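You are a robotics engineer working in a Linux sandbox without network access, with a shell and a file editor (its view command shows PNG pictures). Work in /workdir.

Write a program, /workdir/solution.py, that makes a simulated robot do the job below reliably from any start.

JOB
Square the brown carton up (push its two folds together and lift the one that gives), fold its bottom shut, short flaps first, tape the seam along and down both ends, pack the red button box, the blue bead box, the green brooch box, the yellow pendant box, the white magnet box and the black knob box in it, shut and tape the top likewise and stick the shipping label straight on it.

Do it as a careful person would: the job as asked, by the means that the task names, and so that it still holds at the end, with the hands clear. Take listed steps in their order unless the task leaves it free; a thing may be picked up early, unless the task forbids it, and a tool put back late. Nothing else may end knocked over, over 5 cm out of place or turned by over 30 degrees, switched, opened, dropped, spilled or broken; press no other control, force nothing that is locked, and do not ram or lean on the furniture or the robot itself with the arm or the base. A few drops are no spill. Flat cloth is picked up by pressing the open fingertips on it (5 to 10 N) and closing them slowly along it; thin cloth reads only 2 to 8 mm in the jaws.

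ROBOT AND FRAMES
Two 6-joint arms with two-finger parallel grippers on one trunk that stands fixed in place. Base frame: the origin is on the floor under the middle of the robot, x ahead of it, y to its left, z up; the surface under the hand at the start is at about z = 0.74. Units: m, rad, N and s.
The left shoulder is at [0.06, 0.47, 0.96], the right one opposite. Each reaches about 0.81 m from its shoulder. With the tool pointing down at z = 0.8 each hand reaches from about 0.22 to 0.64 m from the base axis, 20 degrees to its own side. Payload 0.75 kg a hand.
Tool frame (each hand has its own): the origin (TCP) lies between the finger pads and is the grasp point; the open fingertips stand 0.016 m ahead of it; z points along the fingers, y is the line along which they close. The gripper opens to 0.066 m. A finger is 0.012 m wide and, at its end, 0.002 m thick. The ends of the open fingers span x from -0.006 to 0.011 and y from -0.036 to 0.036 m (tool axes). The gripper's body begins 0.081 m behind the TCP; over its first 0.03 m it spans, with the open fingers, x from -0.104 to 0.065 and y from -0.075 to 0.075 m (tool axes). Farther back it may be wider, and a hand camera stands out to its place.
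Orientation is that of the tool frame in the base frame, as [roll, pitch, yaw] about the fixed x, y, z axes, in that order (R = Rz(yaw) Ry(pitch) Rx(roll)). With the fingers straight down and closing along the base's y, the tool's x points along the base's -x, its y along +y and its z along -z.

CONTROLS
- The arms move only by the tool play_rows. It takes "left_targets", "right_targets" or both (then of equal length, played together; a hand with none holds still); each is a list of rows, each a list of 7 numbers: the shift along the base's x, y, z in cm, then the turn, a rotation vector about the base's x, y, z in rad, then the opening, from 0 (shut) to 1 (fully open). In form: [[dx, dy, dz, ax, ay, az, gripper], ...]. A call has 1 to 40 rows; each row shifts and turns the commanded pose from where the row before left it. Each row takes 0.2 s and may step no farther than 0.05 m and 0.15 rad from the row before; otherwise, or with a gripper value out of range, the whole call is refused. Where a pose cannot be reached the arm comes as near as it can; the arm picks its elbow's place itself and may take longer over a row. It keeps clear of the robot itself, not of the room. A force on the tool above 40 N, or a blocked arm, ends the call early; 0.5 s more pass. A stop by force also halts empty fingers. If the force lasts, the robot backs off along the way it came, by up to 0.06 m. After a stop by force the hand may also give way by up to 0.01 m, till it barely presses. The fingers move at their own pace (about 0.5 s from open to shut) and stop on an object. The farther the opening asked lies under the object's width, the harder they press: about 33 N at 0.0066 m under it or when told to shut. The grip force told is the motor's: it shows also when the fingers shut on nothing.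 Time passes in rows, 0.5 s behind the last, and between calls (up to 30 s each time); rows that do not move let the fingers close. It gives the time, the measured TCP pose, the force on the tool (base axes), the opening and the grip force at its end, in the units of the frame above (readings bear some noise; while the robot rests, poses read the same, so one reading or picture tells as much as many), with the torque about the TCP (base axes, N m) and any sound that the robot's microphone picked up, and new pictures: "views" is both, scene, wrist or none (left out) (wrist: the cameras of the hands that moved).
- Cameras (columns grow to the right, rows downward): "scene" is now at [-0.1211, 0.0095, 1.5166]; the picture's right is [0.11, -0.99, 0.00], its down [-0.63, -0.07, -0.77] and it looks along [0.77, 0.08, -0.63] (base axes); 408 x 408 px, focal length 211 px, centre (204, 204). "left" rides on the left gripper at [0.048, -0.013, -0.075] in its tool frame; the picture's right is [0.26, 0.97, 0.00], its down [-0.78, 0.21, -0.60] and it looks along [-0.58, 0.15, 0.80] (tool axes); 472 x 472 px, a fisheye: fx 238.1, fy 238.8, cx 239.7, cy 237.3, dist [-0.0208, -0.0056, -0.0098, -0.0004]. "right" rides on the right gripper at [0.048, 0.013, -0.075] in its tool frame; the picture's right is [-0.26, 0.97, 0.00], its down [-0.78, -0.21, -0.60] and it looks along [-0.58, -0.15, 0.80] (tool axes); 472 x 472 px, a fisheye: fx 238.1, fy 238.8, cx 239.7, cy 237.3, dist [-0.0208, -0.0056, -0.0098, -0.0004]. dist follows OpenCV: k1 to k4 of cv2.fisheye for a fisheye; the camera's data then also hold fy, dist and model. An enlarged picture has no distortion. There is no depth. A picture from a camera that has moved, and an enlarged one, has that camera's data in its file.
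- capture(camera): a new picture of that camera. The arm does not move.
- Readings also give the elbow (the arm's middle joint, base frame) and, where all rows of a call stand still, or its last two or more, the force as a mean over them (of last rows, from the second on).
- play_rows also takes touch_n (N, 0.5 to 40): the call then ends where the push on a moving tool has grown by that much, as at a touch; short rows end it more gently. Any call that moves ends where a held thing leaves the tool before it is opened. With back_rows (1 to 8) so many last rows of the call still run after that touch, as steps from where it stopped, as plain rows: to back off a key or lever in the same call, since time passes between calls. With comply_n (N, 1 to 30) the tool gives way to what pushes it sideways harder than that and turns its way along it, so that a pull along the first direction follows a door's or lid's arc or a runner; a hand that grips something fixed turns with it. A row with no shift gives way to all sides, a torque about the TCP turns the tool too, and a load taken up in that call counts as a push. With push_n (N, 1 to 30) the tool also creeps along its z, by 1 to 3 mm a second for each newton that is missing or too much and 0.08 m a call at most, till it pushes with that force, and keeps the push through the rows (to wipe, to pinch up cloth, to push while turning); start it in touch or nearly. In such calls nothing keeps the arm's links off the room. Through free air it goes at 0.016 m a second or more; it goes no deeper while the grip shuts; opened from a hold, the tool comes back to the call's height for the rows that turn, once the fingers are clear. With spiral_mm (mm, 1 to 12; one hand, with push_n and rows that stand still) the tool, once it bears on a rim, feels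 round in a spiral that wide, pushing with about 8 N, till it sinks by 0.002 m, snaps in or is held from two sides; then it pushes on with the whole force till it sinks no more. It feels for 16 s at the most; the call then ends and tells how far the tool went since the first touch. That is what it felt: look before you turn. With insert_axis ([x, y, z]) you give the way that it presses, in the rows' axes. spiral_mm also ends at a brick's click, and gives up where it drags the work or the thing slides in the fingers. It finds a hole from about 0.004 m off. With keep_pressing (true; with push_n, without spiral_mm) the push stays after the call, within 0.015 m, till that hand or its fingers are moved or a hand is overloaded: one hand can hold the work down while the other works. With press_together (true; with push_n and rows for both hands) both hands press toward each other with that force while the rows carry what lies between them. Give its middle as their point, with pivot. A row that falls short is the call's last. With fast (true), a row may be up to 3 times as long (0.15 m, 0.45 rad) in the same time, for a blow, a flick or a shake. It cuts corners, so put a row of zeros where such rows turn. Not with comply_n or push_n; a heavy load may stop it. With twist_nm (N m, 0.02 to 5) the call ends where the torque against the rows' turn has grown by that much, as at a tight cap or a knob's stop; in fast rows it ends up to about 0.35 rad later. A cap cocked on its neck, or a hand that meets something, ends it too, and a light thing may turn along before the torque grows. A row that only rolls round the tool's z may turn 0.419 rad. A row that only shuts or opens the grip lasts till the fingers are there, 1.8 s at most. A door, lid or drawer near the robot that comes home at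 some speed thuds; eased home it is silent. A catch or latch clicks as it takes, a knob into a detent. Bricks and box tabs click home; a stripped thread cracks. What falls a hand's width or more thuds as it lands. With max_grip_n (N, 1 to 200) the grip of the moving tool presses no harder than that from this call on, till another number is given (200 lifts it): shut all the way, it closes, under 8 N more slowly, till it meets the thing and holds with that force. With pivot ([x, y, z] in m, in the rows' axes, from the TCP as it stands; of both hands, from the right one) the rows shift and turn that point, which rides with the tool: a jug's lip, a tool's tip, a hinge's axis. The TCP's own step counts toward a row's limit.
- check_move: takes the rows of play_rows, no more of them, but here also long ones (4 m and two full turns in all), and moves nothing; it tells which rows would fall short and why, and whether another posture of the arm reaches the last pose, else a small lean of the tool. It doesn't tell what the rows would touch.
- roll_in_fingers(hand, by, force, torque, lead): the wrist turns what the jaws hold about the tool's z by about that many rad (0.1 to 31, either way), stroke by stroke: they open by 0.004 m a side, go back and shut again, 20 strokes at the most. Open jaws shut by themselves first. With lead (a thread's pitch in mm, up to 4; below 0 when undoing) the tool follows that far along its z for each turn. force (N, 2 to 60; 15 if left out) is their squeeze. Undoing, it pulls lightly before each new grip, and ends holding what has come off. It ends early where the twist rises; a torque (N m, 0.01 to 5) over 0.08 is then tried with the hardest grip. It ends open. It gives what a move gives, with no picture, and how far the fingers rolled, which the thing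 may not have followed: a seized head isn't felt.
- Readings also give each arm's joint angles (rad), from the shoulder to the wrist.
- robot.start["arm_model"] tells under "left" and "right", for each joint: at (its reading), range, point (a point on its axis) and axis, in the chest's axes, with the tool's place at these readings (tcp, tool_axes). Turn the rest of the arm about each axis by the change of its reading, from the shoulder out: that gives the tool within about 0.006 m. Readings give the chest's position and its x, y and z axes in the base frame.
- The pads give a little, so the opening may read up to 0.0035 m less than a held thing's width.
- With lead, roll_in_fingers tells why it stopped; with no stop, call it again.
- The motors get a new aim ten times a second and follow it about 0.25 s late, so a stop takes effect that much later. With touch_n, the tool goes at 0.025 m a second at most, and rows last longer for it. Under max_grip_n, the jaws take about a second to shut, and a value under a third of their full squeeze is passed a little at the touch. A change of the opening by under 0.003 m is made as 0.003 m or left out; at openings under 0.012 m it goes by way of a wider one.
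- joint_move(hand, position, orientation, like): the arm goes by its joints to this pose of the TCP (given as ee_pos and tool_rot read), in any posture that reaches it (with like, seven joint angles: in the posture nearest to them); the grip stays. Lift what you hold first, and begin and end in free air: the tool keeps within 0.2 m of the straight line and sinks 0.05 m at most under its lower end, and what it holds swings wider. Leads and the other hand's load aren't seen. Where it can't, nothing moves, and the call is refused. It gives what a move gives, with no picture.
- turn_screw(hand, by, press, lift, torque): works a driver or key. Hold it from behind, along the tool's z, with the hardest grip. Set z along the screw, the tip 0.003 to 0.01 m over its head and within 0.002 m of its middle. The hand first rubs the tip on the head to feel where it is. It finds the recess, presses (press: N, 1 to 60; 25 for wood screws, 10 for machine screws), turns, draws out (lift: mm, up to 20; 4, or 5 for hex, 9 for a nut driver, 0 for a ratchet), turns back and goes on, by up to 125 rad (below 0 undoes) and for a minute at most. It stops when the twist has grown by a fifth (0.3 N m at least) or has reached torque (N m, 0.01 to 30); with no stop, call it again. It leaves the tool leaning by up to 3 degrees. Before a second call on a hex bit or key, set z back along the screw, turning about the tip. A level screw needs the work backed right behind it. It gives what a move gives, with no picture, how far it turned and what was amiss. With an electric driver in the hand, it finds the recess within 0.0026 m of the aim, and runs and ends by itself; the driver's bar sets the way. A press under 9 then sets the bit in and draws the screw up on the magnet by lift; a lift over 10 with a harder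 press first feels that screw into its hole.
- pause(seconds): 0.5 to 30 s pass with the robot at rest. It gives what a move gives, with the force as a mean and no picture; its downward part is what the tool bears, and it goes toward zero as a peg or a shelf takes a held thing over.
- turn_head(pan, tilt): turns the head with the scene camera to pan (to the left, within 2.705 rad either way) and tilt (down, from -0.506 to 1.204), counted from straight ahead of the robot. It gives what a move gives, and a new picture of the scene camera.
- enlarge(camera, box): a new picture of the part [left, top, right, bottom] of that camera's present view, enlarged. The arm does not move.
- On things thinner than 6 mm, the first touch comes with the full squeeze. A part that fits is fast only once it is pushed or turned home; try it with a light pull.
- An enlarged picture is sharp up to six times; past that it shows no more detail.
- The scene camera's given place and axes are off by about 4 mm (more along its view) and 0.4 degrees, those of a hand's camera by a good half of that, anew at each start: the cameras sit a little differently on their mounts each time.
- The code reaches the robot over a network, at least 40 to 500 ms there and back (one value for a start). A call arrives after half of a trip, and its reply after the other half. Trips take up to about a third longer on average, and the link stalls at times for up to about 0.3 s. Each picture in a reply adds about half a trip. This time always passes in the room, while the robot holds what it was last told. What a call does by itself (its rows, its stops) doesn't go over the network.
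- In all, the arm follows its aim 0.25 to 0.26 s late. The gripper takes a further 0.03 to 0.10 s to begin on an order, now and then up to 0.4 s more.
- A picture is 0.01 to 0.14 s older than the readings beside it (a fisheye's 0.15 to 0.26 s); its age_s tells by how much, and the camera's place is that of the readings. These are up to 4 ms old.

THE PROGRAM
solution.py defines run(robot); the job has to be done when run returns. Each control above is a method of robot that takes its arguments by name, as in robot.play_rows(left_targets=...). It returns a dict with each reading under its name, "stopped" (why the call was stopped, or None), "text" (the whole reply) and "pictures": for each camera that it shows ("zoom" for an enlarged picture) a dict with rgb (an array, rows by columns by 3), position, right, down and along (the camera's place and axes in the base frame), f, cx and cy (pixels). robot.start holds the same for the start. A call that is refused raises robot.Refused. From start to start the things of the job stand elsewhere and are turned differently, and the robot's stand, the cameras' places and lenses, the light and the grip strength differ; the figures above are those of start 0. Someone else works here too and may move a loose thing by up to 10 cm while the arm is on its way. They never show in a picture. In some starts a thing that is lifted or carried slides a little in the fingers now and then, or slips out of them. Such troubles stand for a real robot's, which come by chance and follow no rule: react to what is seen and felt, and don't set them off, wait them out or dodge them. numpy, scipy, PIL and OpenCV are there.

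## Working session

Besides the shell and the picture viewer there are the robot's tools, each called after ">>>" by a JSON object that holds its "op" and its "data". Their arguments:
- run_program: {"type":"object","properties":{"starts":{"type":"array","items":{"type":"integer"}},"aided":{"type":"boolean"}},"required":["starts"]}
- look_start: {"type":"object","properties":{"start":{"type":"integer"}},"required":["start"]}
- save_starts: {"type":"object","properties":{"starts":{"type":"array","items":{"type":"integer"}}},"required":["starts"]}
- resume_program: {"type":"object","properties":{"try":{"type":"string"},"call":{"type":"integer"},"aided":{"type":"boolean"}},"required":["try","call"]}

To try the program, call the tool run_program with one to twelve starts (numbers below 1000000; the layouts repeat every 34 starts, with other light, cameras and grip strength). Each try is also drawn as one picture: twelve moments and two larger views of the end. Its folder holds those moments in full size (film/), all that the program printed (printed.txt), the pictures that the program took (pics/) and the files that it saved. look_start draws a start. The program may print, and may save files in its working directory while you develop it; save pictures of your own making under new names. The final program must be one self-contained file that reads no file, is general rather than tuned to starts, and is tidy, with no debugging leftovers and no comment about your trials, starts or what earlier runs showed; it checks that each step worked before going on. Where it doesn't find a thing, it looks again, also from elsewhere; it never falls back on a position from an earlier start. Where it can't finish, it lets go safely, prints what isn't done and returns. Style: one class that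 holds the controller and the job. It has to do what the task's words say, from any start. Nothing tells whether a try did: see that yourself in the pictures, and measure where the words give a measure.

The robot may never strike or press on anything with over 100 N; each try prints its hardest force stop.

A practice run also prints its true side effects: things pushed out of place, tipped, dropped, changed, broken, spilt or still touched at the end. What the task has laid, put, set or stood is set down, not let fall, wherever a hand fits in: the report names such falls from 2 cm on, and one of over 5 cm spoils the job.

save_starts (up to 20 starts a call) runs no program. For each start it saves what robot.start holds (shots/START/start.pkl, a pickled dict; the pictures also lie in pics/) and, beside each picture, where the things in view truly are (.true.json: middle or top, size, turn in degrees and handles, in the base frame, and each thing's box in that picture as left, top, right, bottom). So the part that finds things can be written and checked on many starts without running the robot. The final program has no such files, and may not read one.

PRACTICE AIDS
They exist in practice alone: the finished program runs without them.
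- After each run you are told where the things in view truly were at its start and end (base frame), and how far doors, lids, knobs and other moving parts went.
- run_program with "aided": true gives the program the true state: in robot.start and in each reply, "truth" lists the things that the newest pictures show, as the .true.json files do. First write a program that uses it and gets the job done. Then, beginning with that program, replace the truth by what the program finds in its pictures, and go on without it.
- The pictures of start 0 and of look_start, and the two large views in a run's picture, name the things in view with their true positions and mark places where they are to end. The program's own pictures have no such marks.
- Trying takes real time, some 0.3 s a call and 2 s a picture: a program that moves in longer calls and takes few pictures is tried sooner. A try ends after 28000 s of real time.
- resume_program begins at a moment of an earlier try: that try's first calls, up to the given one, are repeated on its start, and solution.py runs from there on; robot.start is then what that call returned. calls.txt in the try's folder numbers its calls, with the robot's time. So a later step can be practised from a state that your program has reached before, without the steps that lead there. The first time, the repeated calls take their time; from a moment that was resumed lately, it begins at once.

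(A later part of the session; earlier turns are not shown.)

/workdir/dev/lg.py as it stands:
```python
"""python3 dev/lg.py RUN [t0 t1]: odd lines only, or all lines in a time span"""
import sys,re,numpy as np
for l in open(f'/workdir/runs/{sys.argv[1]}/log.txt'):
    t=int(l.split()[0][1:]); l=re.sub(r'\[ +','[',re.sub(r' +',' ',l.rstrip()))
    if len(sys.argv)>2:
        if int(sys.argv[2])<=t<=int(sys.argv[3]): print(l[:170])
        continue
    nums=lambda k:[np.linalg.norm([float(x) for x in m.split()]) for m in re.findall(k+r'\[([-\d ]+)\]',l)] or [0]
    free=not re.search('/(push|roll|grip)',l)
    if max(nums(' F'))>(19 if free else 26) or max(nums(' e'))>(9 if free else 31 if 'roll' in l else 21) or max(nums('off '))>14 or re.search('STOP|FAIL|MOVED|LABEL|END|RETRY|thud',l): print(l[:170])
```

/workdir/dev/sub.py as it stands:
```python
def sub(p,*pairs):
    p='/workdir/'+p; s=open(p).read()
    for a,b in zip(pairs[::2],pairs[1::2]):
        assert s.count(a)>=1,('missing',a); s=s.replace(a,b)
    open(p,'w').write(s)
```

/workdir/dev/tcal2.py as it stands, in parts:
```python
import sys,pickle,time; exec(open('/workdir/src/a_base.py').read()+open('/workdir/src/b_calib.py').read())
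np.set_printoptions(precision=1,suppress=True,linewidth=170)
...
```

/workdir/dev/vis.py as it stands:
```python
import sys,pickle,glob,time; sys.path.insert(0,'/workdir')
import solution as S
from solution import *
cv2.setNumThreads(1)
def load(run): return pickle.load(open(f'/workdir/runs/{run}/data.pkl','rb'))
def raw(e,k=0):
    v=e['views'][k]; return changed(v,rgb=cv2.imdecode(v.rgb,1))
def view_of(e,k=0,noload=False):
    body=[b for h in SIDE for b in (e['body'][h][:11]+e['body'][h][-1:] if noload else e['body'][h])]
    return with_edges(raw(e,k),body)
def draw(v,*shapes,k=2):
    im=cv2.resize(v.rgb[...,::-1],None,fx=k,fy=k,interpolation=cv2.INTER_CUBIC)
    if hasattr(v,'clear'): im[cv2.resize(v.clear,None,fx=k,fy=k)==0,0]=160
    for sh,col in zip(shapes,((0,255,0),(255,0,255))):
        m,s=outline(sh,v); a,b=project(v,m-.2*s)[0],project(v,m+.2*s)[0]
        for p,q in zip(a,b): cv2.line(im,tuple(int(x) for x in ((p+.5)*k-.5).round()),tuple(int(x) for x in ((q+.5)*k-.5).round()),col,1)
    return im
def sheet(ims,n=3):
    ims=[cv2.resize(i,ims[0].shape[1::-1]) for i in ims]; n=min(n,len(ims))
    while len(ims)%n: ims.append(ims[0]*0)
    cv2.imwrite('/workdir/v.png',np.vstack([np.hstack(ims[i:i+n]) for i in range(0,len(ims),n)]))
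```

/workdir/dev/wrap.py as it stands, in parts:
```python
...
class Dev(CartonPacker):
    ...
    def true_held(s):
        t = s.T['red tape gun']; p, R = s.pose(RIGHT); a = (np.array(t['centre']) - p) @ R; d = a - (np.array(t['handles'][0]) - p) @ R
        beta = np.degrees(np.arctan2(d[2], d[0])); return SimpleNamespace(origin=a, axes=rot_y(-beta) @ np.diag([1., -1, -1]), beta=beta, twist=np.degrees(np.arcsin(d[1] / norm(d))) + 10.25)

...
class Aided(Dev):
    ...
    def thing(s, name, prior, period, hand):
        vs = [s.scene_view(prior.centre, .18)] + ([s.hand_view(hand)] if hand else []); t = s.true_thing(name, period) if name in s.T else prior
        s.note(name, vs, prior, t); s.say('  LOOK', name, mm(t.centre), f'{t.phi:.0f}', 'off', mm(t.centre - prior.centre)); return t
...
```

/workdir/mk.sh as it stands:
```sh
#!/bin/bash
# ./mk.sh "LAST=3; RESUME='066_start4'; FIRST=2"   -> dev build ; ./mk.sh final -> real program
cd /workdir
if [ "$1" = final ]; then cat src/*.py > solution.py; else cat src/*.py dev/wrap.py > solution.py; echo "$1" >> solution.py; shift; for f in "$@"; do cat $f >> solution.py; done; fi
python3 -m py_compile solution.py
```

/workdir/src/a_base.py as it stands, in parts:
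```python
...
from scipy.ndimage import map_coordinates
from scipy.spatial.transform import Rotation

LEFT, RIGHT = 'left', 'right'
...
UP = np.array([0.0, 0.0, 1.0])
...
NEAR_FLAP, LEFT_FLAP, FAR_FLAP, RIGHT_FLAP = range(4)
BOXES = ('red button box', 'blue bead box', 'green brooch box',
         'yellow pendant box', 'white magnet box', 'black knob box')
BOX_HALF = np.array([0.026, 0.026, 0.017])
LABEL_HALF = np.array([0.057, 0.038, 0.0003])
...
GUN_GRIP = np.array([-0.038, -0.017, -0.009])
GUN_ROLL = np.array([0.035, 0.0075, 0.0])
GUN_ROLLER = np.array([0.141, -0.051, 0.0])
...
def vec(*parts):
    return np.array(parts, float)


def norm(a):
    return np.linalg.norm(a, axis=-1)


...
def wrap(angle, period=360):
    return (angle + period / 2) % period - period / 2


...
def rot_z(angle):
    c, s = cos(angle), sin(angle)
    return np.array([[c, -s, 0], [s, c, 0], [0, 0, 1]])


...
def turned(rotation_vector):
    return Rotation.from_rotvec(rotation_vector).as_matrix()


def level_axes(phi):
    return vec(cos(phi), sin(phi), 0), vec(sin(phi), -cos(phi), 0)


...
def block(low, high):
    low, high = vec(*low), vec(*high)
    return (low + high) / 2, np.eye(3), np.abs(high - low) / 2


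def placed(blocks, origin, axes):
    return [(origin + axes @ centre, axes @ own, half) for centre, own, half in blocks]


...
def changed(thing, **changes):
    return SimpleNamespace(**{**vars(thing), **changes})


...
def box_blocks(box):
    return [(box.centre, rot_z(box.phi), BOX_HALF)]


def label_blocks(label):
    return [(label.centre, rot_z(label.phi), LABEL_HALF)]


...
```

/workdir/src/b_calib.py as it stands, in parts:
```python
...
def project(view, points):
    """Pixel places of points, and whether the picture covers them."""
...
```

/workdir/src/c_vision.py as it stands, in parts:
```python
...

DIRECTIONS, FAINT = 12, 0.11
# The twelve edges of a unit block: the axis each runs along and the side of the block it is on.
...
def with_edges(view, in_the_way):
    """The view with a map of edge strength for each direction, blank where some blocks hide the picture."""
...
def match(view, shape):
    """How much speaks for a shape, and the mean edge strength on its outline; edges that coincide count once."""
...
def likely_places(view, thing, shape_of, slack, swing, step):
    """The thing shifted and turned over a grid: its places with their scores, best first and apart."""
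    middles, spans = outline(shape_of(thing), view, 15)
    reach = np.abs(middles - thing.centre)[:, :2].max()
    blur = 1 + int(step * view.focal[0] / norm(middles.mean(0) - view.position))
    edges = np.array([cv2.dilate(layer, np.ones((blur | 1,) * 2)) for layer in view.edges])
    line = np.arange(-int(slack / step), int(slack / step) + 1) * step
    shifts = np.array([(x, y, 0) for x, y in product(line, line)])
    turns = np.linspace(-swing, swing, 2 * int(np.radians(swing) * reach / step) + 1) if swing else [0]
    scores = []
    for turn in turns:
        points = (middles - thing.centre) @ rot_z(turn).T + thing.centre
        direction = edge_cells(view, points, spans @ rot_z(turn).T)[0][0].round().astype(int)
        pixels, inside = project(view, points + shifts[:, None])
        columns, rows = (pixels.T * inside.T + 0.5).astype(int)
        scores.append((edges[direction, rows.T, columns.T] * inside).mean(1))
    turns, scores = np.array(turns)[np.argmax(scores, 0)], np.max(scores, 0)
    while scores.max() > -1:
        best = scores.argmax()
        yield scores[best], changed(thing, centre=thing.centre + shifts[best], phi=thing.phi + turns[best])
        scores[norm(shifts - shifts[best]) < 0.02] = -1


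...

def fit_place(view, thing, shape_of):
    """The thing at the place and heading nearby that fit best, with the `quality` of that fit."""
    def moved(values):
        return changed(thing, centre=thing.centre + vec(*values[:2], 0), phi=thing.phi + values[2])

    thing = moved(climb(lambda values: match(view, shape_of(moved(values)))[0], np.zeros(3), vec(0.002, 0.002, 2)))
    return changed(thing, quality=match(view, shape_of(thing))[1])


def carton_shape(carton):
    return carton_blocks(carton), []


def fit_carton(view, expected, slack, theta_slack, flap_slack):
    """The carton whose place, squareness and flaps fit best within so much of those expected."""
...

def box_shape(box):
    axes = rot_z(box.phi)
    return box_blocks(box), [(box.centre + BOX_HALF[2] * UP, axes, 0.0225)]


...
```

View /workdir/v.png

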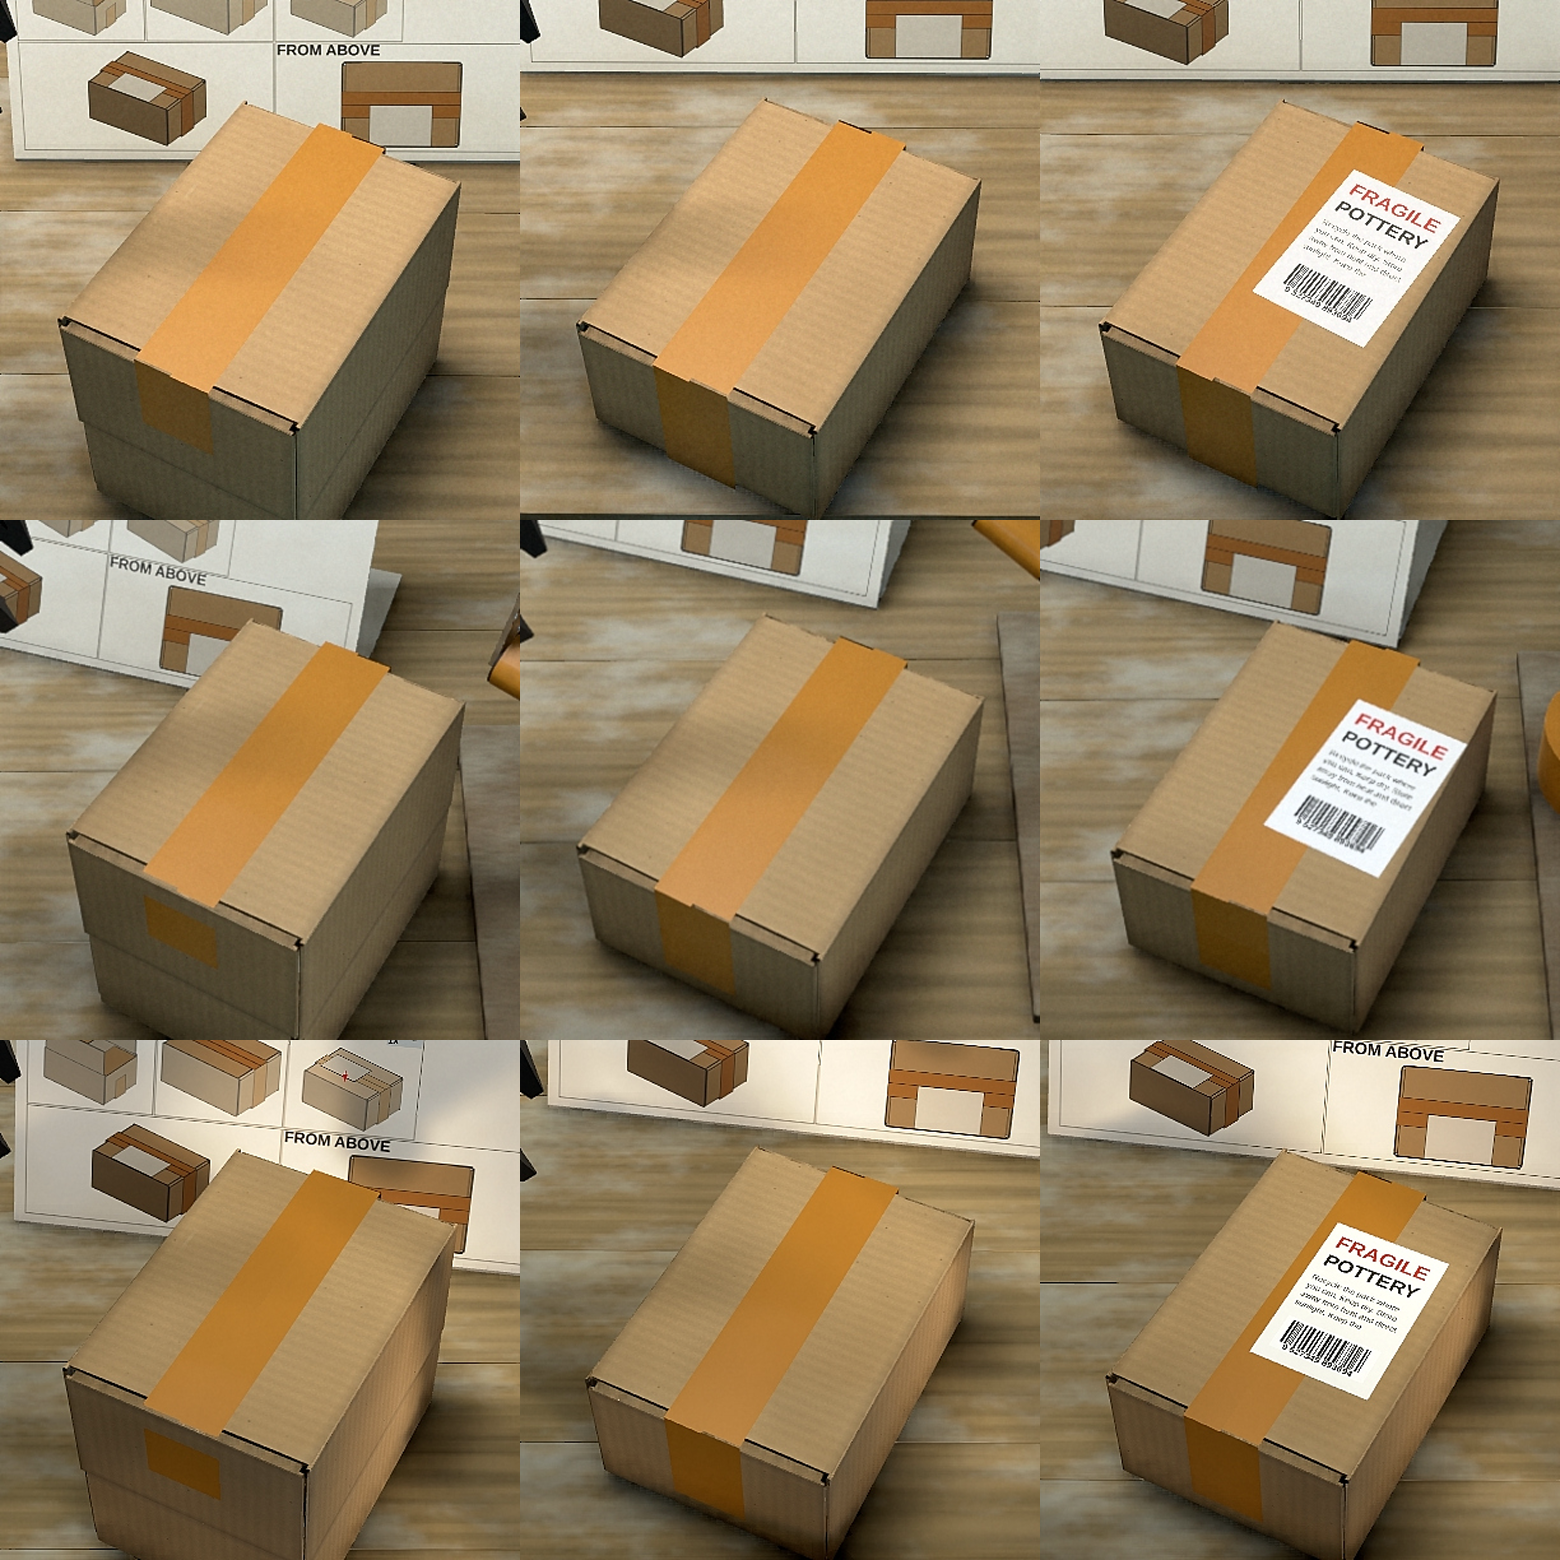

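```bash
cd /workdir && grep -n "== 8" runs/075_start19/log.txt; python3 dev/lg.py 075_start19 286 338 | grep -v "^t[0-9]* hold_top.*travel" | cut -c1-150; echo; grep "== 7" runs/072_start4/log.txt; grep "roll " runs/072_start4/log.txt | cut -c1-160 | head -6;  grep "roll " runs/075_start13/log.txt | cut -c1-160
```

```text
114:t296 == 8 lay_tape real 482
t287 settle_gun:976/travel r[399 -29 1189] e[-1 1 -1] F[-6 -7 -6] w21.8 roller[-1 -28 91] q5 0.53
t290 settle_gun:977/travel l[480 53 1087] e[0 1 -3] F[-11 4 -4] w0.0
t293 settle_gun:978/push l[440 -10 1095] e[6 3 5] F[-4 8 -4] w0.0
t294 settle_gun:979/move l[481 51 1092] e[1 -1 2] F[-12 6 -3] w0.0
t296 settle_gun:980/travel r[481 -181 1119] e[1 -1 -1] F[0 -1 -1] w21.8 roller[-147 -120 21] q5 0.56
t296 HELD [45 -16 8] beta 28.2 twist -0.2 was [43 -16 11]
t296 == 8 lay_tape real 482
t299 lay_tape:1035/approach_carton r[545 -127 1123] e[0 -1 0] F[-9 -4 -8] w21.8 roller[-150 -70 30] q5 0.82
t299 LOOK lay_tape:1035/approach_carton inv [387 25] phi151 th89 f[48 88 51 88] tilt[1 1 1] age0 off [0 0]
t299 HELD [43 -17 8] beta 28.0 twist -0.4 was [45 -16 8]
t306 hold_top:1021/arrive l[320 63 986] e[1 1 -2] F[0 -2 3]
t307 hold_top:1021/arrive l[319 61 987] e[0 -1 -1] F[0 0 -5]
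t309 hold_top:1022/push l[321 60 933] e[2 -2 15] F[-3 0 16]
t311 lay_tape:1039/arrive r[566 -57 1048] e[0 2 1] F[-9 -6 -5] w21.8 roller[-137 2 -44] q5 0.67
t312 lay_tape:1039/arrive r[568 -59 1044] e[2 0 -2] F[11 6 -4] w21.8 roller[-140 1 -48] q5 0.66
t315 lay_tape:1040/roll r[531 -46 1049] e[9 -11 3] F[14 3 -4] w22.7 roller[-109 -3 -45] q5 0.54 heard: rip
t318 lay_tape:1041/roll r[522 -37 1117] e[-2 -1 3] F[-1 1 -9] w21.8 roller[-89 -1 25] q5 0.69 heard: rip
t319 lay_tape:1042/move r[529 -41 1113] e[-2 -1 3] F[-9 -5 -8] w21.8 roller[-96 -1 21] q5 0.70
t324 lay_tape:1043/roll r[463 -10 1083] e[0 -2 14] F[8 6 2] w24.0 roller[-8 -2 -2] q5 0.49 heard: rip, rip, rip, rip
t328 let_go_of_top:1025/move l[443 174 1020] e[1 0 2] F[-7 3 -2]
t334 lay_tape:1045/roll r[351 50 1085] e[0 -4 9] F[2 2 -2] w22.1 roller[95 -5 -9] q5 0.27 heard: rip, rip, rip, snap
t337 lay_tape:1046/move r[187 150 1065] e[0 0 0] F[1 -10 -4] w21.8 roller[105 1 18] q5 0.94
t337 HELD [41 -20 11] beta 28.6 twist 0.3 was [43 -17 8]
t337 LOOK lay_tape:1048/lay_tape inv [413 10] phi150 th89 f[90 90 90 90] tilt[1 1 0] age0 off [25 -14]

t251 == 7 lay_tape real 173
t262 lay_tape:987/roll r[ 562  -50 1052] e[ 12 -14   7] F[14  2 -4] w22.2 roller[-115   -5  -41] q5 0.71 heard: rip
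t265 lay_tape:988/roll r[ 553  -39 1112] e[ 0 -3 -1] F[-14  -7  -9] w21.8 roller[-92  -3  21] q5 0.89 heard: rip, rip
t270 lay_tape:990/roll r[ 489  -13 1096] e[-1 -4 28] F[10  5  7] w21.8 roller[-8  1 12] q5 0.65 heard: rip, rip, rip
t279 lay_tape:992/roll r[ 376   47 1105] e[-1 -4 29] F[6 6 8] w21.8 roller[99  2 12] q5 0.41 heard: rip, rip, rip, rip
t294 lay_tape:998/roll r[ 216  139 1024] e[-13   4   2] F[-6 15 -4] w22.9 roller[107   3 -30] q5 0.85 heard: rip
t295 lay_tape:999/roll r[218 140 997] e[-11   5   0] F[-6  5 -1] w22.9 roller[106   3 -56] q5 0.85 heard: rip
t264 lay_tape:1040/roll r[ 535  -41 1049] e[ 12 -11   2] F[14  4 -4] w22.3 roller[-113   -3  -46] q5 0.58 heard: rip
t267 lay_tape:1041/roll r[ 528  -34 1119] e[ 3 -3  5] F[-3 -1 -7] w21.7 roller[-96  -1  27] q5 0.73 heard: rip, rip
t273 lay_tape:1043/roll r[ 464   -7 1084] e[ 1 -2 14] F[8 5 2] w23.8 roller[-9 -1 -3] q5 0.52 heard: rip, rip, rip
t282 lay_tape:1045/roll r[ 350   51 1084] e[ 1 -3  8] F[5 7 0] w21.7 roller[ 94  -4 -11] q5 0.28 heard: rip, rip, rip, snap
t296 lay_tape:1051/roll r[ 212  127 1018] e[-14   4   1] F[-5 14 -5] w22.6 roller[106   1 -30] q5 0.82 heard: rip
t297 lay_tape:1052/roll r[214 127 992] e[-12   3  -1] F[-4  3 -1] w22.6 roller[105   1 -57] q5 0.81 heard: rip
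t636 lay_tape:1040/roll r[536 -41 974] e[ 11 -11   5] F[14  3 -6] w22.3 roller[-114   -4  -43] q5 0.54 heard: rip
t639 lay_tape:1041/roll r[ 528  -31 1042] e[1 0 5] F[ 0  1 -8] w21.7 roller[-91   1  27] q5 0.66 heard: rip
t644 lay_tape:1043/roll r[ 464   -5 1012] e[ 0  0 19] F[7 5 4] w22.6 roller[-6  2  3] q5 0.49 heard: rip, rip, rip, rip
t654 lay_tape:1045/roll r[ 346   51 1013] e[-3  1 14] F[ 2  6 -1] w22.6 roller[102  -3  -3] q5 0.18 heard: rip, rip, rip
t668 lay_tape:1051/roll r[188 130 945] e[-11   2   3] F[-6 13 -8] w23.2 roller[102   2 -26] q5 0.90 heard: rip
t670 lay_tape:1052/roll r[190 130 918] e[-10   2   1] F[-4  3 -2] w23.2 roller[101   2 -53] q5 0.90 heard: rip, snap, rip
```

```bash
cd /workdir && python3 - <<'E'
import sys,re; sys.path.insert(0,'dev')
from sub import sub
sub('src/a_base.py','GUN_ROLL = np.array([0.035, 0.0075, 0.0])','GUN_ROLL = np.array([0.035, 0.0105, 0.0])',
"""BOXES = ('red button box', 'blue bead box', 'green brooch box',
         'yellow pendant box', 'white magnet box', 'black knob box')
""","""GUN, LABEL = 'tape gun', 'shipping label'
# The boxes in their order, with the colours of their lids as shares of the white of their stickers.
BOXES = {'red button box': (0.8, 0.25, 0.22), 'blue bead box': (0.28, 0.43, 0.8),
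         'green brooch box': (0.25, 0.55, 0.33), 'yellow pendant box': (0.95, 0.82, 0.22),
         'white magnet box': (0.95, 0.95, 0.95), 'black knob box': (0.2, 0.2, 0.2)}
""")
s=open('src/c_vision.py').read()
a=s.index('def fit_place'); b=s.index('def carton_shape'); c=s.index('def box_shape')
s=s[:a]+'''def colours_at(view, points):
    pixels = project(view, points)[0].astype(np.float32).reshape(1, -1, 2)
    return cv2.remap(view.rgb, pixels, None, cv2.INTER_LINEAR).reshape(points.shape) + 1.0


def box_name(view, box):
    """Which box it is by the colour of its lid."""
    top = box.centre + BOX_HALF[2] * UP
    spokes = np.array([level_axes(box.phi + angle)[0] for angle in range(45, 405, 15)])
    lid = np.median([colours_at(view, top + radius * spokes[::6]) for radius in (0.027, 0.029, 0.031)], (0, 1))
    white = np.percentile(colours_at(view, top + 0.018 * spokes), 70, 0)
    return min(BOXES, key=lambda name: norm(lid / white - BOXES[name]))


def gun_shape(origin, axes):
    """The handle, and the rims of the roll, its hub and its cap."""
    return (placed([block((-0.151, -0.027, -0.014), (-0.026, -0.007, 0.014))], origin, axes),
            [(origin + axes @ (GUN_ROLL + height * UP), axes, radius)
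             for height, radius in ((0.024, 0.055), (0.024, 0.037), (0.03, 0.0145))])


def loose_shape(thing):
    if thing.name == GUN:
        return gun_shape(thing.centre, rot_z(thing.phi))
    if thing.name == LABEL:
        return label_blocks(thing), []
    return box_blocks(thing), [(thing.centre + BOX_HALF[2] * UP, np.eye(3), 0.0225)]


def best_fit(view, thing, shape_of, slack, swing, step, count):
    """The thing where it fits best, with the `quality` of that fit; None if it isn't there."""
    def moved(values):
        return changed(thing, centre=vec(*values[:2], thing.centre[2]), phi=values[2])

    fits, steps = [], vec(step, step, 6) / 2
    for _, place in islice(likely_places(view, thing, shape_of, slack, swing, step), count):
        first = vec(*place.centre[:2], place.phi)
        fit = moved(first + steps * minimize(
            lambda change: -match(view, shape_of(moved(first + steps * change)))[0], np.zeros(3), method='Nelder-Mead',
            options={'initial_simplex': np.eye(4, 3) - 0.25, 'xatol': 0.1, 'fatol': 0.1}).x)
        fit.quality = match(view, shape_of(fit))[1]
        if fit.quality > CLEAR and (fit.name not in BOXES or box_name(view, fit) == fit.name):
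            fits.append(fit)
    return max(fits, key=lambda fit: fit.quality, default=None)


def fit_loose(view, thing, slack):
    near = slack < 0.05
    return best_fit(view, thing, loose_shape, slack, 15 if near else 45, 0.002 if near else 0.004, 3 + int(60 * slack))


def fit_held_gun(view, position, tool):
    """The origin and axes of the gun in the frame of the hand, in whose jaws it can slide and tilt."""
    jaws = turned(vec(np.pi / 2, 0, 0))
    view = changed(view, position=(view.position - position) @ tool @ jaws, axes=(tool @ jaws).T @ view.axes)

    def frame(gun):
        axes = rot_z(gun.phi) @ jaws
        return gun.centre - axes @ vec(0.01, 0, 0.024), axes

    usual = [SimpleNamespace(name=GUN, centre=rot_z(tilt) @ vec(0.053, -0.033, 0.017), phi=tilt) for tilt in (22, 34, 46)]
    fits = [best_fit(view, gun, lambda gun: gun_shape(*frame(gun)), 0.018, 6, 0.001, 2) for gun in usual]
    if any(fits):
        origin, axes = frame(max(filter(None, fits), key=lambda fit: fit.quality))
        return SimpleNamespace(origin=jaws @ origin, axes=jaws @ axes)
    return None


'''+s[b:c].rstrip()+'\n'
s=s.replace('DIRECTIONS, FAINT = 12, 0.11','DIRECTIONS, FAINT, CLEAR = 12, 0.11, 0.14').replace('shifts[best]) < 0.02]','shifts[best]) < 4 * step]')
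open('src/c_vision.py','w').write(s)
sub('src/a_base.py','from scipy.spatial','from scipy.optimize import minimize\nfrom scipy.spatial')
E
./mk.sh "LAST=99" && cat > dev/ev2.py <<'E'
"""loose things and held gun against truth"""
from vis import *
from multiprocessing import Pool
S.CLEAR=.05
NM={'gun':GUN,'label':LABEL,'red tape gun':GUN}
def one(run):
    out=[]
    for i,e in enumerate(load(run)):
        def test(tag,v,name,prior,t,slack):
            t0=time.time(); f=fit_loose(v,changed(prior,name=name),slack); dt=time.time()-t0
            g=fit_loose(v,changed(prior,name=name,centre=t.centre+vec(.06,.05,0)),.02)
            out.append((run,i,tag+' '+name.split()[0],np.r_[1000*(f.centre-t.centre)[:2],wrap(f.phi-t.phi,90),100*f.quality,100*g.quality if g else 0,dt] if f else np.r_[99,99,99,0,0,dt]))
        if e['kind']=='survey':
            V=[view_of(e,k) for k in range(4)]
            for n,t in e['truth'].items():
                n=NM.get(n,n); v=min(V,key=lambda v:norm(project(v,t.centre)[0]-204))
                test('survey',v,n,SimpleNamespace(centre=vec(.44,.39 if n in BOXES else -.28 if n==GUN else -.42,t.centre[2]),phi=0),t,.22)
        elif e['kind']=='held':
            t0=time.time(); f=fit_held_gun(with_edges(raw(e,1),[]),*e['poses'][RIGHT]); t=e['truth']; p,R=e['poses'][RIGHT]
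            d=1000*(f.origin+f.axes@GUN_ROLLER-t.origin-t.axes@GUN_ROLLER)@t.axes
            out.append((run,i,'held',np.r_[d[0],d[2],np.degrees(np.arcsin(f.axes[2,0]))-t.beta,100*match(with_edges(raw(e,1),[]),gun_shape(p+R@f.origin,R@f.axes))[1],0,time.time()-t0]))
        elif e['kind'] in BOXES or e['kind'] in ('red tape gun',LABEL):
            n=NM.get(e['kind'],e['kind'])
            test('scene',view_of(e,0),n,e['prior'],e['truth'],.13)
            if n!=LABEL: test('wrist',view_of(e,1),n,e['prior'],e['truth'],.02)
        elif e['kind']=='stuck':
            c=e['prior']; test('stuck',view_of(e,0),LABEL,SimpleNamespace(centre=c.centre-.026*level_axes(c.phi)[1]+.843*UP,phi=c.phi),e['truth'],.08)
    return out
R=sum(Pool(2).map(one,sys.argv[1:],1),[])
for tag in sorted(set(o[2] for o in R)):
    A=np.array([o[3] for o in R if o[2]==tag]); print(f'{tag:16}',len(A),'med',np.median(A[:,:3],0).round(1),'max',np.abs(A[:,:3]).max(0).round().astype(int),f'q{A[:,3].min():.0f} false{A[:,4].max():.0f} {A[:,5].max():.1f}s')
for o in R:
    if (np.abs(o[3][:3])>(10,10,3)).any(): print(*o[:3],o[3].round().astype(int))
E
cd dev && timeout 570 python3 ev2.py 072_start4 075_start19 075_start13 075_start0 075_start6 075_start18 075_start15
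```

```text
held             31 med [ 2.6 -2.4  0.3] max [6 9 3] q25 false0 7.0s
scene black      4 med [0.6 2.1 0.9] max [2 5 2] q22 false0 0.5s
scene blue       4 med [0.4 1.7 1. ] max [2 4 1] q21 false0 0.5s
scene green      4 med [0.1 1.6 1.3] max [1 4 1] q23 false0 0.5s
scene red        5 med [-0.4  1.4  0.9] max [7 4 2] q23 false0 0.5s
scene shipping   3 med [3.  0.8 0.2] max [6 1 0] q43 false13 0.7s
scene tape       11 med [ 4.6 -0.8  0. ] max [19 22 43] q29 false6 4.6s
scene white      4 med [-0.7  1.9  1.1] max [1 5 2] q17 false16 0.5s
scene yellow     4 med [0.7 3.4 1.9] max [99 99 99] q0 false5 0.5s
stuck shipping   3 med [-1.6  1.3  0.2] max [4 2 1] q43 false20 0.4s
survey black     6 med [1.  2.  1.2] max [99 99 99] q0 false0 1.2s
survey blue      6 med [-0.2  1.6  0.9] max [11  5  2] q23 false0 1.3s
survey green     6 med [-0.1  1.1  1. ] max [11  6  2] q23 false6 1.3s
survey red       6 med [0.1 1.5 1.3] max [10  5  2] q23 false0 1.3s
survey shipping  6 med [ 1.9  0.3 -0.4] max [11  6  1] q43 false18 1.9s
survey tape      6 med [ 3.3  0.1 -0.3] max [13  7  1] q32 false8 12.3s
survey white     6 med [0.6 1.7 1.6] max [61  6  5] q9 false8 1.2s
survey yellow    6 med [-0.5  1.7  0.9] max [12  5  2] q23 false8 1.3s
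wrist black      4 med [ 0.   1.7 -0.1] max [2 3 0] q28 false0 0.1s
wrist blue       4 med [0.4 1.2 0.2] max [2 3 0] q27 false0 0.2s
wrist green      4 med [-0.3  1.2  0.1] max [1 3 1] q29 false0 0.2s
wrist red        5 med [-0.1  1.   0.1] max [7 3 1] q27 false0 0.1s
wrist tape       11 med [5.9 1.  0.4] max [8 7 1] q32 false12 0.7s
wrist white      4 med [-0.1  1.7  0.2] max [2 4 0] q19 false7 0.1s
wrist yellow     4 med [ 0.4  1.2 -0.1] max [1 3 0] q27 false0 0.1s
072_start4 28 scene yellow [99 99 99  0  0  0]
072_start4 46 held [ 3 -8  3 28  0  7]
075_start19 54 scene tape [ 19 -17  35  35   6   4]
075_start13 0 survey black [99 99 99  0  0  1]
075_start13 17 scene tape [ 16 -22  43  34   5   4]
075_start13 53 scene tape [ 12 -21  36  35   6   4]
075_start15 0 survey red [10  2  0 26  0  1]
075_start15 0 survey blue [11  1  1 25  0  1]
075_start15 0 survey green [11  3  1 27  6  1]
075_start15 0 survey yellow [12  2  0 25  0  1]
075_start15 0 survey white [61  2  5  9  7  1]
075_start15 0 survey black [11  2  1 27  0  1]
075_start15 0 survey tape [13 -2 -1 34  6 12]
075_start15 0 survey shipping [11 -3 -1 44 11  2]
```

```bash
cd /workdir/dev && cat > t1.py <<'E'
from vis import *
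ims=[]; S.CLEAR=.05
for r,n in (('075_start13',5),('075_start15',4),('075_start0',4),('075_start6',4)):
    e=load(r)[0]; n=list(BOXES)[n]; t=changed(e['truth'][n],name=n)
    v=min([view_of(e,k) for k in range(4)],key=lambda v:norm(project(v,t.centre)[0]-204))
    f=fit_loose(v,t,.02); print(f and f.quality, [(round(s,2),int(1000*norm(p.centre-t.centre))) for s,p in islice(likely_places(v,changed(t,centre=vec(.44,.39,.769),phi=0),loose_shape,.22,45,.004),16)])
    ims.append(cv2.resize(draw(v,loose_shape(f or t)),(450,450)))
sheet(ims,4)
C={n:[] for n in BOXES}
def col(view,box):
    top = box.centre + BOX_HALF[2] * UP
    spokes = np.array([level_axes(box.phi + angle)[0] for angle in range(45, 405, 15)])
    lid = np.median([colours_at(view, top + radius * spokes[::6]) for radius in (0.027, 0.029, 0.031)], (0, 1))
    white = np.percentile(colours_at(view, top + 0.018 * spokes), 70, 0); return np.r_[100*lid/white,white]
for r in '072_start4 075_start19 075_start13 075_start0 075_start6 075_start18 075_start15'.split():
    for e in load(r):
        if e['kind']=='survey':
            V=[view_of(e,k) for k in range(2)]
            for n in BOXES:
                t=changed(e['truth'][n],name='b'); v=min(V,key=lambda v:norm(project(v,t.centre)[0]-204)); C[n].append(col(v,fit_loose(v,t,.02)))
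        if e['kind'] in BOXES:
            v=view_of(e,1); C[e['kind']].append(col(v,fit_loose(v,changed(e['truth'],name='b'),.02)))
for n in C: A=np.array(C[n]).round().astype(int); print(n,A.min(0),np.median(A,0),A.max(0))
E
python3 t1.py | sed 's/np.float[0-9]*//g'
```

```text
0.08708847289555895 [((0.31), 3), ((0.31), 131), ((0.29), 91), ((0.27), 95), ((0.22), 352), ((0.22), 99), ((0.22), 347), ((0.22), 111), ((0.22), 379), ((0.22), 127), ((0.22), 123), ((0.22), 93), ((0.22), 367), ((0.21), 406), ((0.21), 15), ((0.21), 108)]
0.16935908155947674 [((0.33), 102), ((0.32), 86), ((0.31), 178), ((0.31), 136), ((0.29), 205), ((0.27), 15), ((0.23), 26), ((0.23), 62), ((0.22), 102), ((0.22), 74), ((0.22), 86), ((0.22), 102), ((0.22), 31), ((0.22), 47), ((0.22), 110), ((0.21), 10)]
0.180717393385056 [((0.32), 89), ((0.31), 180), ((0.3), 92), ((0.29), 198), ((0.28), 125), ((0.28), 7), ((0.23), 17), ((0.22), 21), ((0.22), 89), ((0.22), 49), ((0.22), 105), ((0.21), 46), ((0.21), 93), ((0.21), 89), ((0.21), 136), ((0.21), 136)]
0.17976035289646253 [((0.31), 100), ((0.29), 8), ((0.28), 180), ((0.28), 136), ((0.28), 87), ((0.27), 206), ((0.24), 21), ((0.23), 109), ((0.23), 51), ((0.23), 99), ((0.22), 18), ((0.22), 171), ((0.22), 58), ((0.22), 103), ((0.22), 100), ((0.21), 135)]
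red button box [ 65  22  16 235 232 208] [ 75.  28.  24. 244. 243. 229.] [ 82  38  34 256 256 256]
blue bead box [ 19  37  63 239 234 207] [ 29.   45.   72.5 245.  242.  228.5] [ 39  52  76 256 256 244]
green brooch box [ 26  50  31 238 234 203] [ 35.5  57.5  39.5 242.5 238.5 222. ] [ 40  62  42 253 250 237]
yellow pendant box [ 83  71  13 221 215 195] [ 93.   77.   22.  241.  236.5 217.5] [ 96  84  29 256 256 242]
white magnet box [ 88  89  92 196 191 170] [ 98.   98.5 102.  241.5 239.  221.5] [ 99 100 106 256 255 240]
black knob box [ 13  13  14 214 215 194] [ 23.   22.5  23.  242.  237.  215.5] [ 35  34  35 247 248 240]
```

View /workdir/v.png

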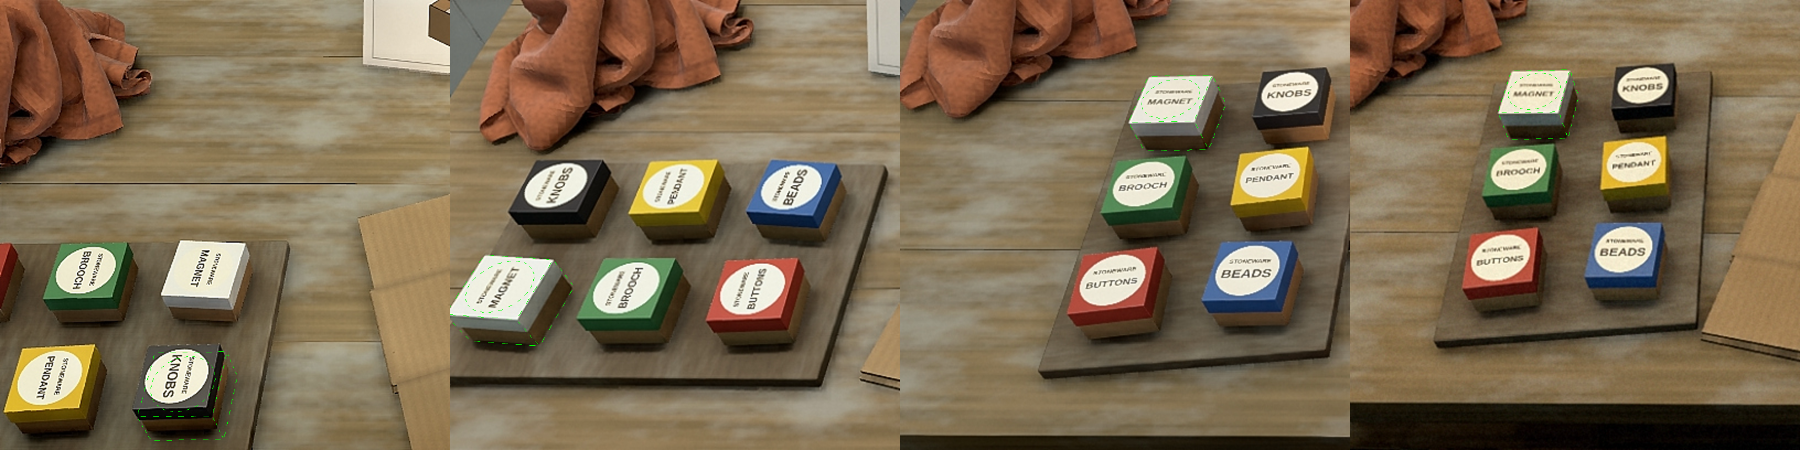

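```bash
cd /workdir && python3 - <<'E'
import sys,re; sys.path.insert(0,'dev')
from sub import sub
s=open('src/a_base.py').read()
a=s.index("BOXES = {"); b=s.index("BOX_HALF =")
s=s[:a]+"""BOXES = {'red button box': (0.75, 0.28, 0.24), 'blue bead box': (0.29, 0.45, 0.72),
         'green brooch box': (0.34, 0.57, 0.38), 'yellow pendant box': (0.92, 0.77, 0.22),
         'white magnet box': (0.97, 0.98, 1.0), 'black knob box': (0.23, 0.23, 0.23)}
"""+s[b:]
open('src/a_base.py','w').write(s)
s=open('src/c_vision.py').read()
a=s.index('def box_name'); b=s.index('def gun_shape'); c=s.index('def loose_shape'); d=s.index('def carton_shape')
s=s[:a]+'''def box_name(view, box):
    """Which box it is by the colour of its lid; None if it has no bright sticker."""
    top = box.centre + BOX_HALF[2] * UP
    spokes = np.array([level_axes(box.phi + angle)[0] for angle in range(45, 405, 15)])
    lid = np.median([colours_at(view, top + radius * spokes[::6]) for radius in (0.027, 0.029, 0.031)], (0, 1))
    white = np.percentile(colours_at(view, top + 0.018 * spokes), 70, 0)
    if white.min() < 1.4 * np.median(view.rgb.min(2)):
        return None
    misses = lid / white - list(BOXES.values())
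    return list(BOXES)[norm(misses - 0.5 * misses.mean(1, keepdims=True)).argmin()]


'''+s[b:c]+'''def loose_shape(thing):
    if thing.name == GUN:
        return gun_shape(thing.centre, rot_z(thing.phi))
    if thing.name == LABEL:
        return label_blocks(thing), []
    lid, tray = block((-0.026, -0.026, 0.003), BOX_HALF), block((-0.025, -0.025, -0.017), (0.025, 0.025, 0.008))
    return placed([lid, tray], thing.centre, rot_z(thing.phi)), [(thing.centre + BOX_HALF[2] * UP, np.eye(3), 0.0225)]


def best_fit(view, guesses, shape_of, slack, swing, step):
    """The thing where it fits best near one of the guesses, with the `quality` of that fit; None if it isn't there."""
    def polished(thing):
        def moved(change):
            return changed(thing, centre=thing.centre + step / 2 * vec(*change[:2], 0), phi=thing.phi + 3 * change[2])

        fit = moved(minimize(lambda change: -match(view, shape_of(moved(change)))[0], np.zeros(3), method='Nelder-Mead',
                             options={'initial_simplex': np.eye(4, 3) - 0.25, 'xatol': 0.1, 'fatol': 0.1}).x)
        return changed(fit, quality=match(view, shape_of(fit))[1])

    fits = [polished(next(likely_places(view, guess, shape_of, slack, swing, step))[1]) for guess in guesses]
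    fits = [fit for fit in fits if fit.quality > {GUN: 0.17, LABEL: 0.27}.get(fit.name, 0.13)
            and (fit.name not in BOXES or box_name(view, fit) == fit.name)]
    return max(fits, key=lambda fit: fit.quality, default=None)


def fit_loose(view, thing, slack):
    """A box, the gun or the label within so much of where it is expected, or None."""
    if slack < 0.03:
        return best_fit(view, [thing], loose_shape, slack, 15, 0.002)
    places = islice(likely_places(view, thing, loose_shape, slack, 45, 0.005), 12 if thing.name in BOXES else 4)
    return best_fit(view, [place for _, place in places], loose_shape, 0.009, 15, 0.002)


def fit_held_gun(view, position, tool):
    """The gun's origin and axes in the frame of the hand, in whose jaws it can slide and tilt; or None."""
    def frame(gun):
        axes = rot_z(gun.phi) @ jaws
        return gun.centre - axes @ vec(0.01, 0, 0.024), axes

    jaws = turned(vec(np.pi / 2, 0, 0))
    view = changed(view, position=(view.position - position) @ tool @ jaws, axes=(tool @ jaws).T @ view.axes)
    guesses = [SimpleNamespace(name=GUN, centre=rot_z(tilt) @ vec(0.053, -0.033, 0.017), phi=tilt) for tilt in (22, 34, 46)]
    fit = best_fit(view, guesses, lambda gun: gun_shape(*frame(gun)), 0.018, 6, 0.0016)
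    return fit and SimpleNamespace(origin=jaws @ frame(fit)[0], axes=jaws @ frame(fit)[1])


'''+s[d:]
s=s.replace('DIRECTIONS, FAINT, CLEAR = 12, 0.11, 0.14','DIRECTIONS, FAINT = 12, 0.11').replace('shifts[best]) < 4 * step]','shifts[best]) < 0.02]')
open('src/c_vision.py','w').write(s)
E
./mk.sh "LAST=99"; cd dev; sed -i "s/test('scene',view_of(e,0),n,e\['prior'\],e\['truth'\],.13)/n==GUN or test('scene',view_of(e,0),n,e['prior'],e['truth'],.13)/" ev2.py; timeout 570 python3 ev2.py 072_start4 075_start19 075_start13 075_start0 075_start6 075_start18 075_start15 | grep -v "start15 0 survey"
```

```text
held             31 med [ 2.6 -2.6  0.6] max [5 9 3] q25 false0 2.3s
scene black      4 med [0.3 2.  0.3] max [2 5 1] q24 false0 0.6s
scene blue       4 med [-0.2  1.3  1.2] max [2 3 2] q23 false0 0.6s
scene green      4 med [-0.5  1.1  1. ] max [1 4 1] q25 false0 0.6s
scene red        5 med [-1.   0.8  0.4] max [7 4 1] q24 false0 0.6s
scene shipping   3 med [3.  0.7 0.1] max [6 1 1] q43 false0 0.4s
scene white      4 med [-0.6  1.5  0.8] max [2 5 1] q21 false0 0.6s
scene yellow     4 med [-0.1  1.6  0.2] max [1 4 1] q23 false0 0.6s
stuck shipping   3 med [-1.5  1.2  0.2] max [4 2 1] q43 false0 0.3s
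survey black     6 med [0.2 1.6 0.4] max [11  7  1] q26 false0 1.0s
survey blue      6 med [-0.6  1.2  0.6] max [10  5  1] q23 false0 1.0s
survey green     6 med [-0.3  0.9  0.5] max [11  6  1] q23 false0 1.0s
survey red       6 med [-0.4  1.1  0.5] max [10  5  1] q24 false0 1.0s
survey shipping  6 med [ 1.9  0.2 -0.3] max [11  6  1] q43 false0 0.9s
survey tape      6 med [ 3.2 -0.4 -0.3] max [13  7  1] q32 false0 6.2s
survey white     6 med [-0.7  1.3  0.4] max [10  7  1] q18 false0 1.0s
survey yellow    6 med [-0.9  1.4  0.5] max [11  6  1] q23 false0 1.0s
wrist black      4 med [0.  1.8 0.2] max [2 3 1] q28 false0 0.1s
wrist blue       4 med [0.4 1.4 0.4] max [2 3 1] q26 false0 0.1s
wrist green      4 med [-0.4  1.3  0.4] max [1 3 1] q28 false0 0.1s
wrist red        5 med [-0.2  1.3 -0. ] max [7 3 1] q27 false0 0.1s
wrist tape       11 med [5.9 1.  0.5] max [8 7 1] q32 false0 0.5s
wrist white      4 med [-0.1  1.8  0.5] max [2 4 1] q20 false0 0.1s
wrist yellow     4 med [0.3 1.5 0.3] max [1 3 1] q26 false0 0.1s
072_start4 46 held [ 3 -8  3 28  0  2]
```

```bash
cd /workdir && python3 - <<'E'
import sys,re; sys.path.insert(0,'dev')
from sub import sub
sub('src/a_base.py','GUN_ROLL = np.array([0.035, 0.0105','GUN_ROLL = np.array([0.038, 0.0105')
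sub('src/c_vision.py','block((-0.151, -0.027, -0.014), (-0.026, -0.007, 0.014))','block((-0.148, -0.027, -0.014), (-0.023, -0.007, 0.014))','vec(0.01, 0, 0.024)','vec(0.013, 0, 0.024)')
E
./mk.sh "LAST=99"; cd dev; cat > t1.py <<'E'
from vis import *
import re
for r in '072_start4 075_start19 075_start13 075_start0 075_start6 075_start18 075_start15'.split():
    for i,e in enumerate(load(r)):
        m=re.search('fold_flaps|crease_left',e['tag'])
        if m and e['kind']=='carton':
            v=view_of(e); o=[]
            for fs in ((25,50) if 'fold' in m[0] else (25,58)):
                f=fit_carton(v,e['prior'],.02,e['slack'][1],fs); o.append(f'{np.round(f.flaps).astype(int)} q{f.quality:.2f}')
            print(r[9:],i,m[0][:6],np.round(e['truth'].flaps).astype(int),*o)
E
python3 t1.py
```

```text
4 0 crease [ 0 56  0  0] [-1 58  0  0] q0.29 [-1 58  0  0] q0.29
4 1 fold_f [21 88 46 85] [19 88 34 87] q0.26 [20 88 34 88] q0.26
4 37 crease [-13  55   0   0] [-15  56   1   0] q0.23 [-15  56   1   0] q0.23
4 38 fold_f [20 88 48 86] [18 93 49 86] q0.27 [17 94 49 85] q0.26
19 11 crease [-1 60 -4  0] [-4 58 -4  1] q0.23 [-4 58 -4  1] q0.23
19 12 fold_f [20 88 48 86] [22 93 50 88] q0.26 [21 92 50 91] q0.25
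19 48 crease [-13  60   0   0] [-12  58  -1   1] q0.22 [-12  58  -1   1] q0.22
19 49 fold_f [18 88 49 85] [18 92 50 85] q0.26 [18 96 50 84] q0.26
13 11 crease [-1 58 -5  0] [-5 56 -5  1] q0.24 [-5 56 -5  1] q0.24
13 12 fold_f [21 88 45 85] [21 88 43 88] q0.26 [ 20  89 -10  88] q0.25
13 47 crease [-12  55  -4   0] [-12  54  -4   0] q0.25 [-12  54  -4   0] q0.25
13 48 fold_f [21 87 44 85] [20 92 45 86] q0.26 [ 21  93 -10  84] q0.25
0 13 crease [-1 58 -4  0] [-2 57 -8  0] q0.20 [-2 57 -8  0] q0.20
0 14 fold_f [21 88 49 86] [19 90 51 90] q0.23 [20 94 50 88] q0.24
0 50 crease [-13  56   0   0] [-13  56   0   1] q0.24 [-13  56   0   1] q0.24
0 51 fold_f [18 88 48 86] [17 88 51 85] q0.26 [18 90 50 84] q0.26
6 10 crease [-1 58 -5  0] [-5 56 -6  4] q0.19 [-5 56 -6  4] q0.19
6 11 fold_f [21 88 49 86] [20 86 50 91] q0.25 [20 86 51 89] q0.25
18 11 crease [-1 59 -5  0] [-3 56 -9  2] q0.19 [-3 56 -9  2] q0.19
18 12 fold_f [22 88 48 86] [20 79 50 74] q0.22 [22 78 50 73] q0.23
15 11 crease [-3  2 -4  0] [-4 74 -7 24] q0.16 [-4 71 -7 24] q0.16
```

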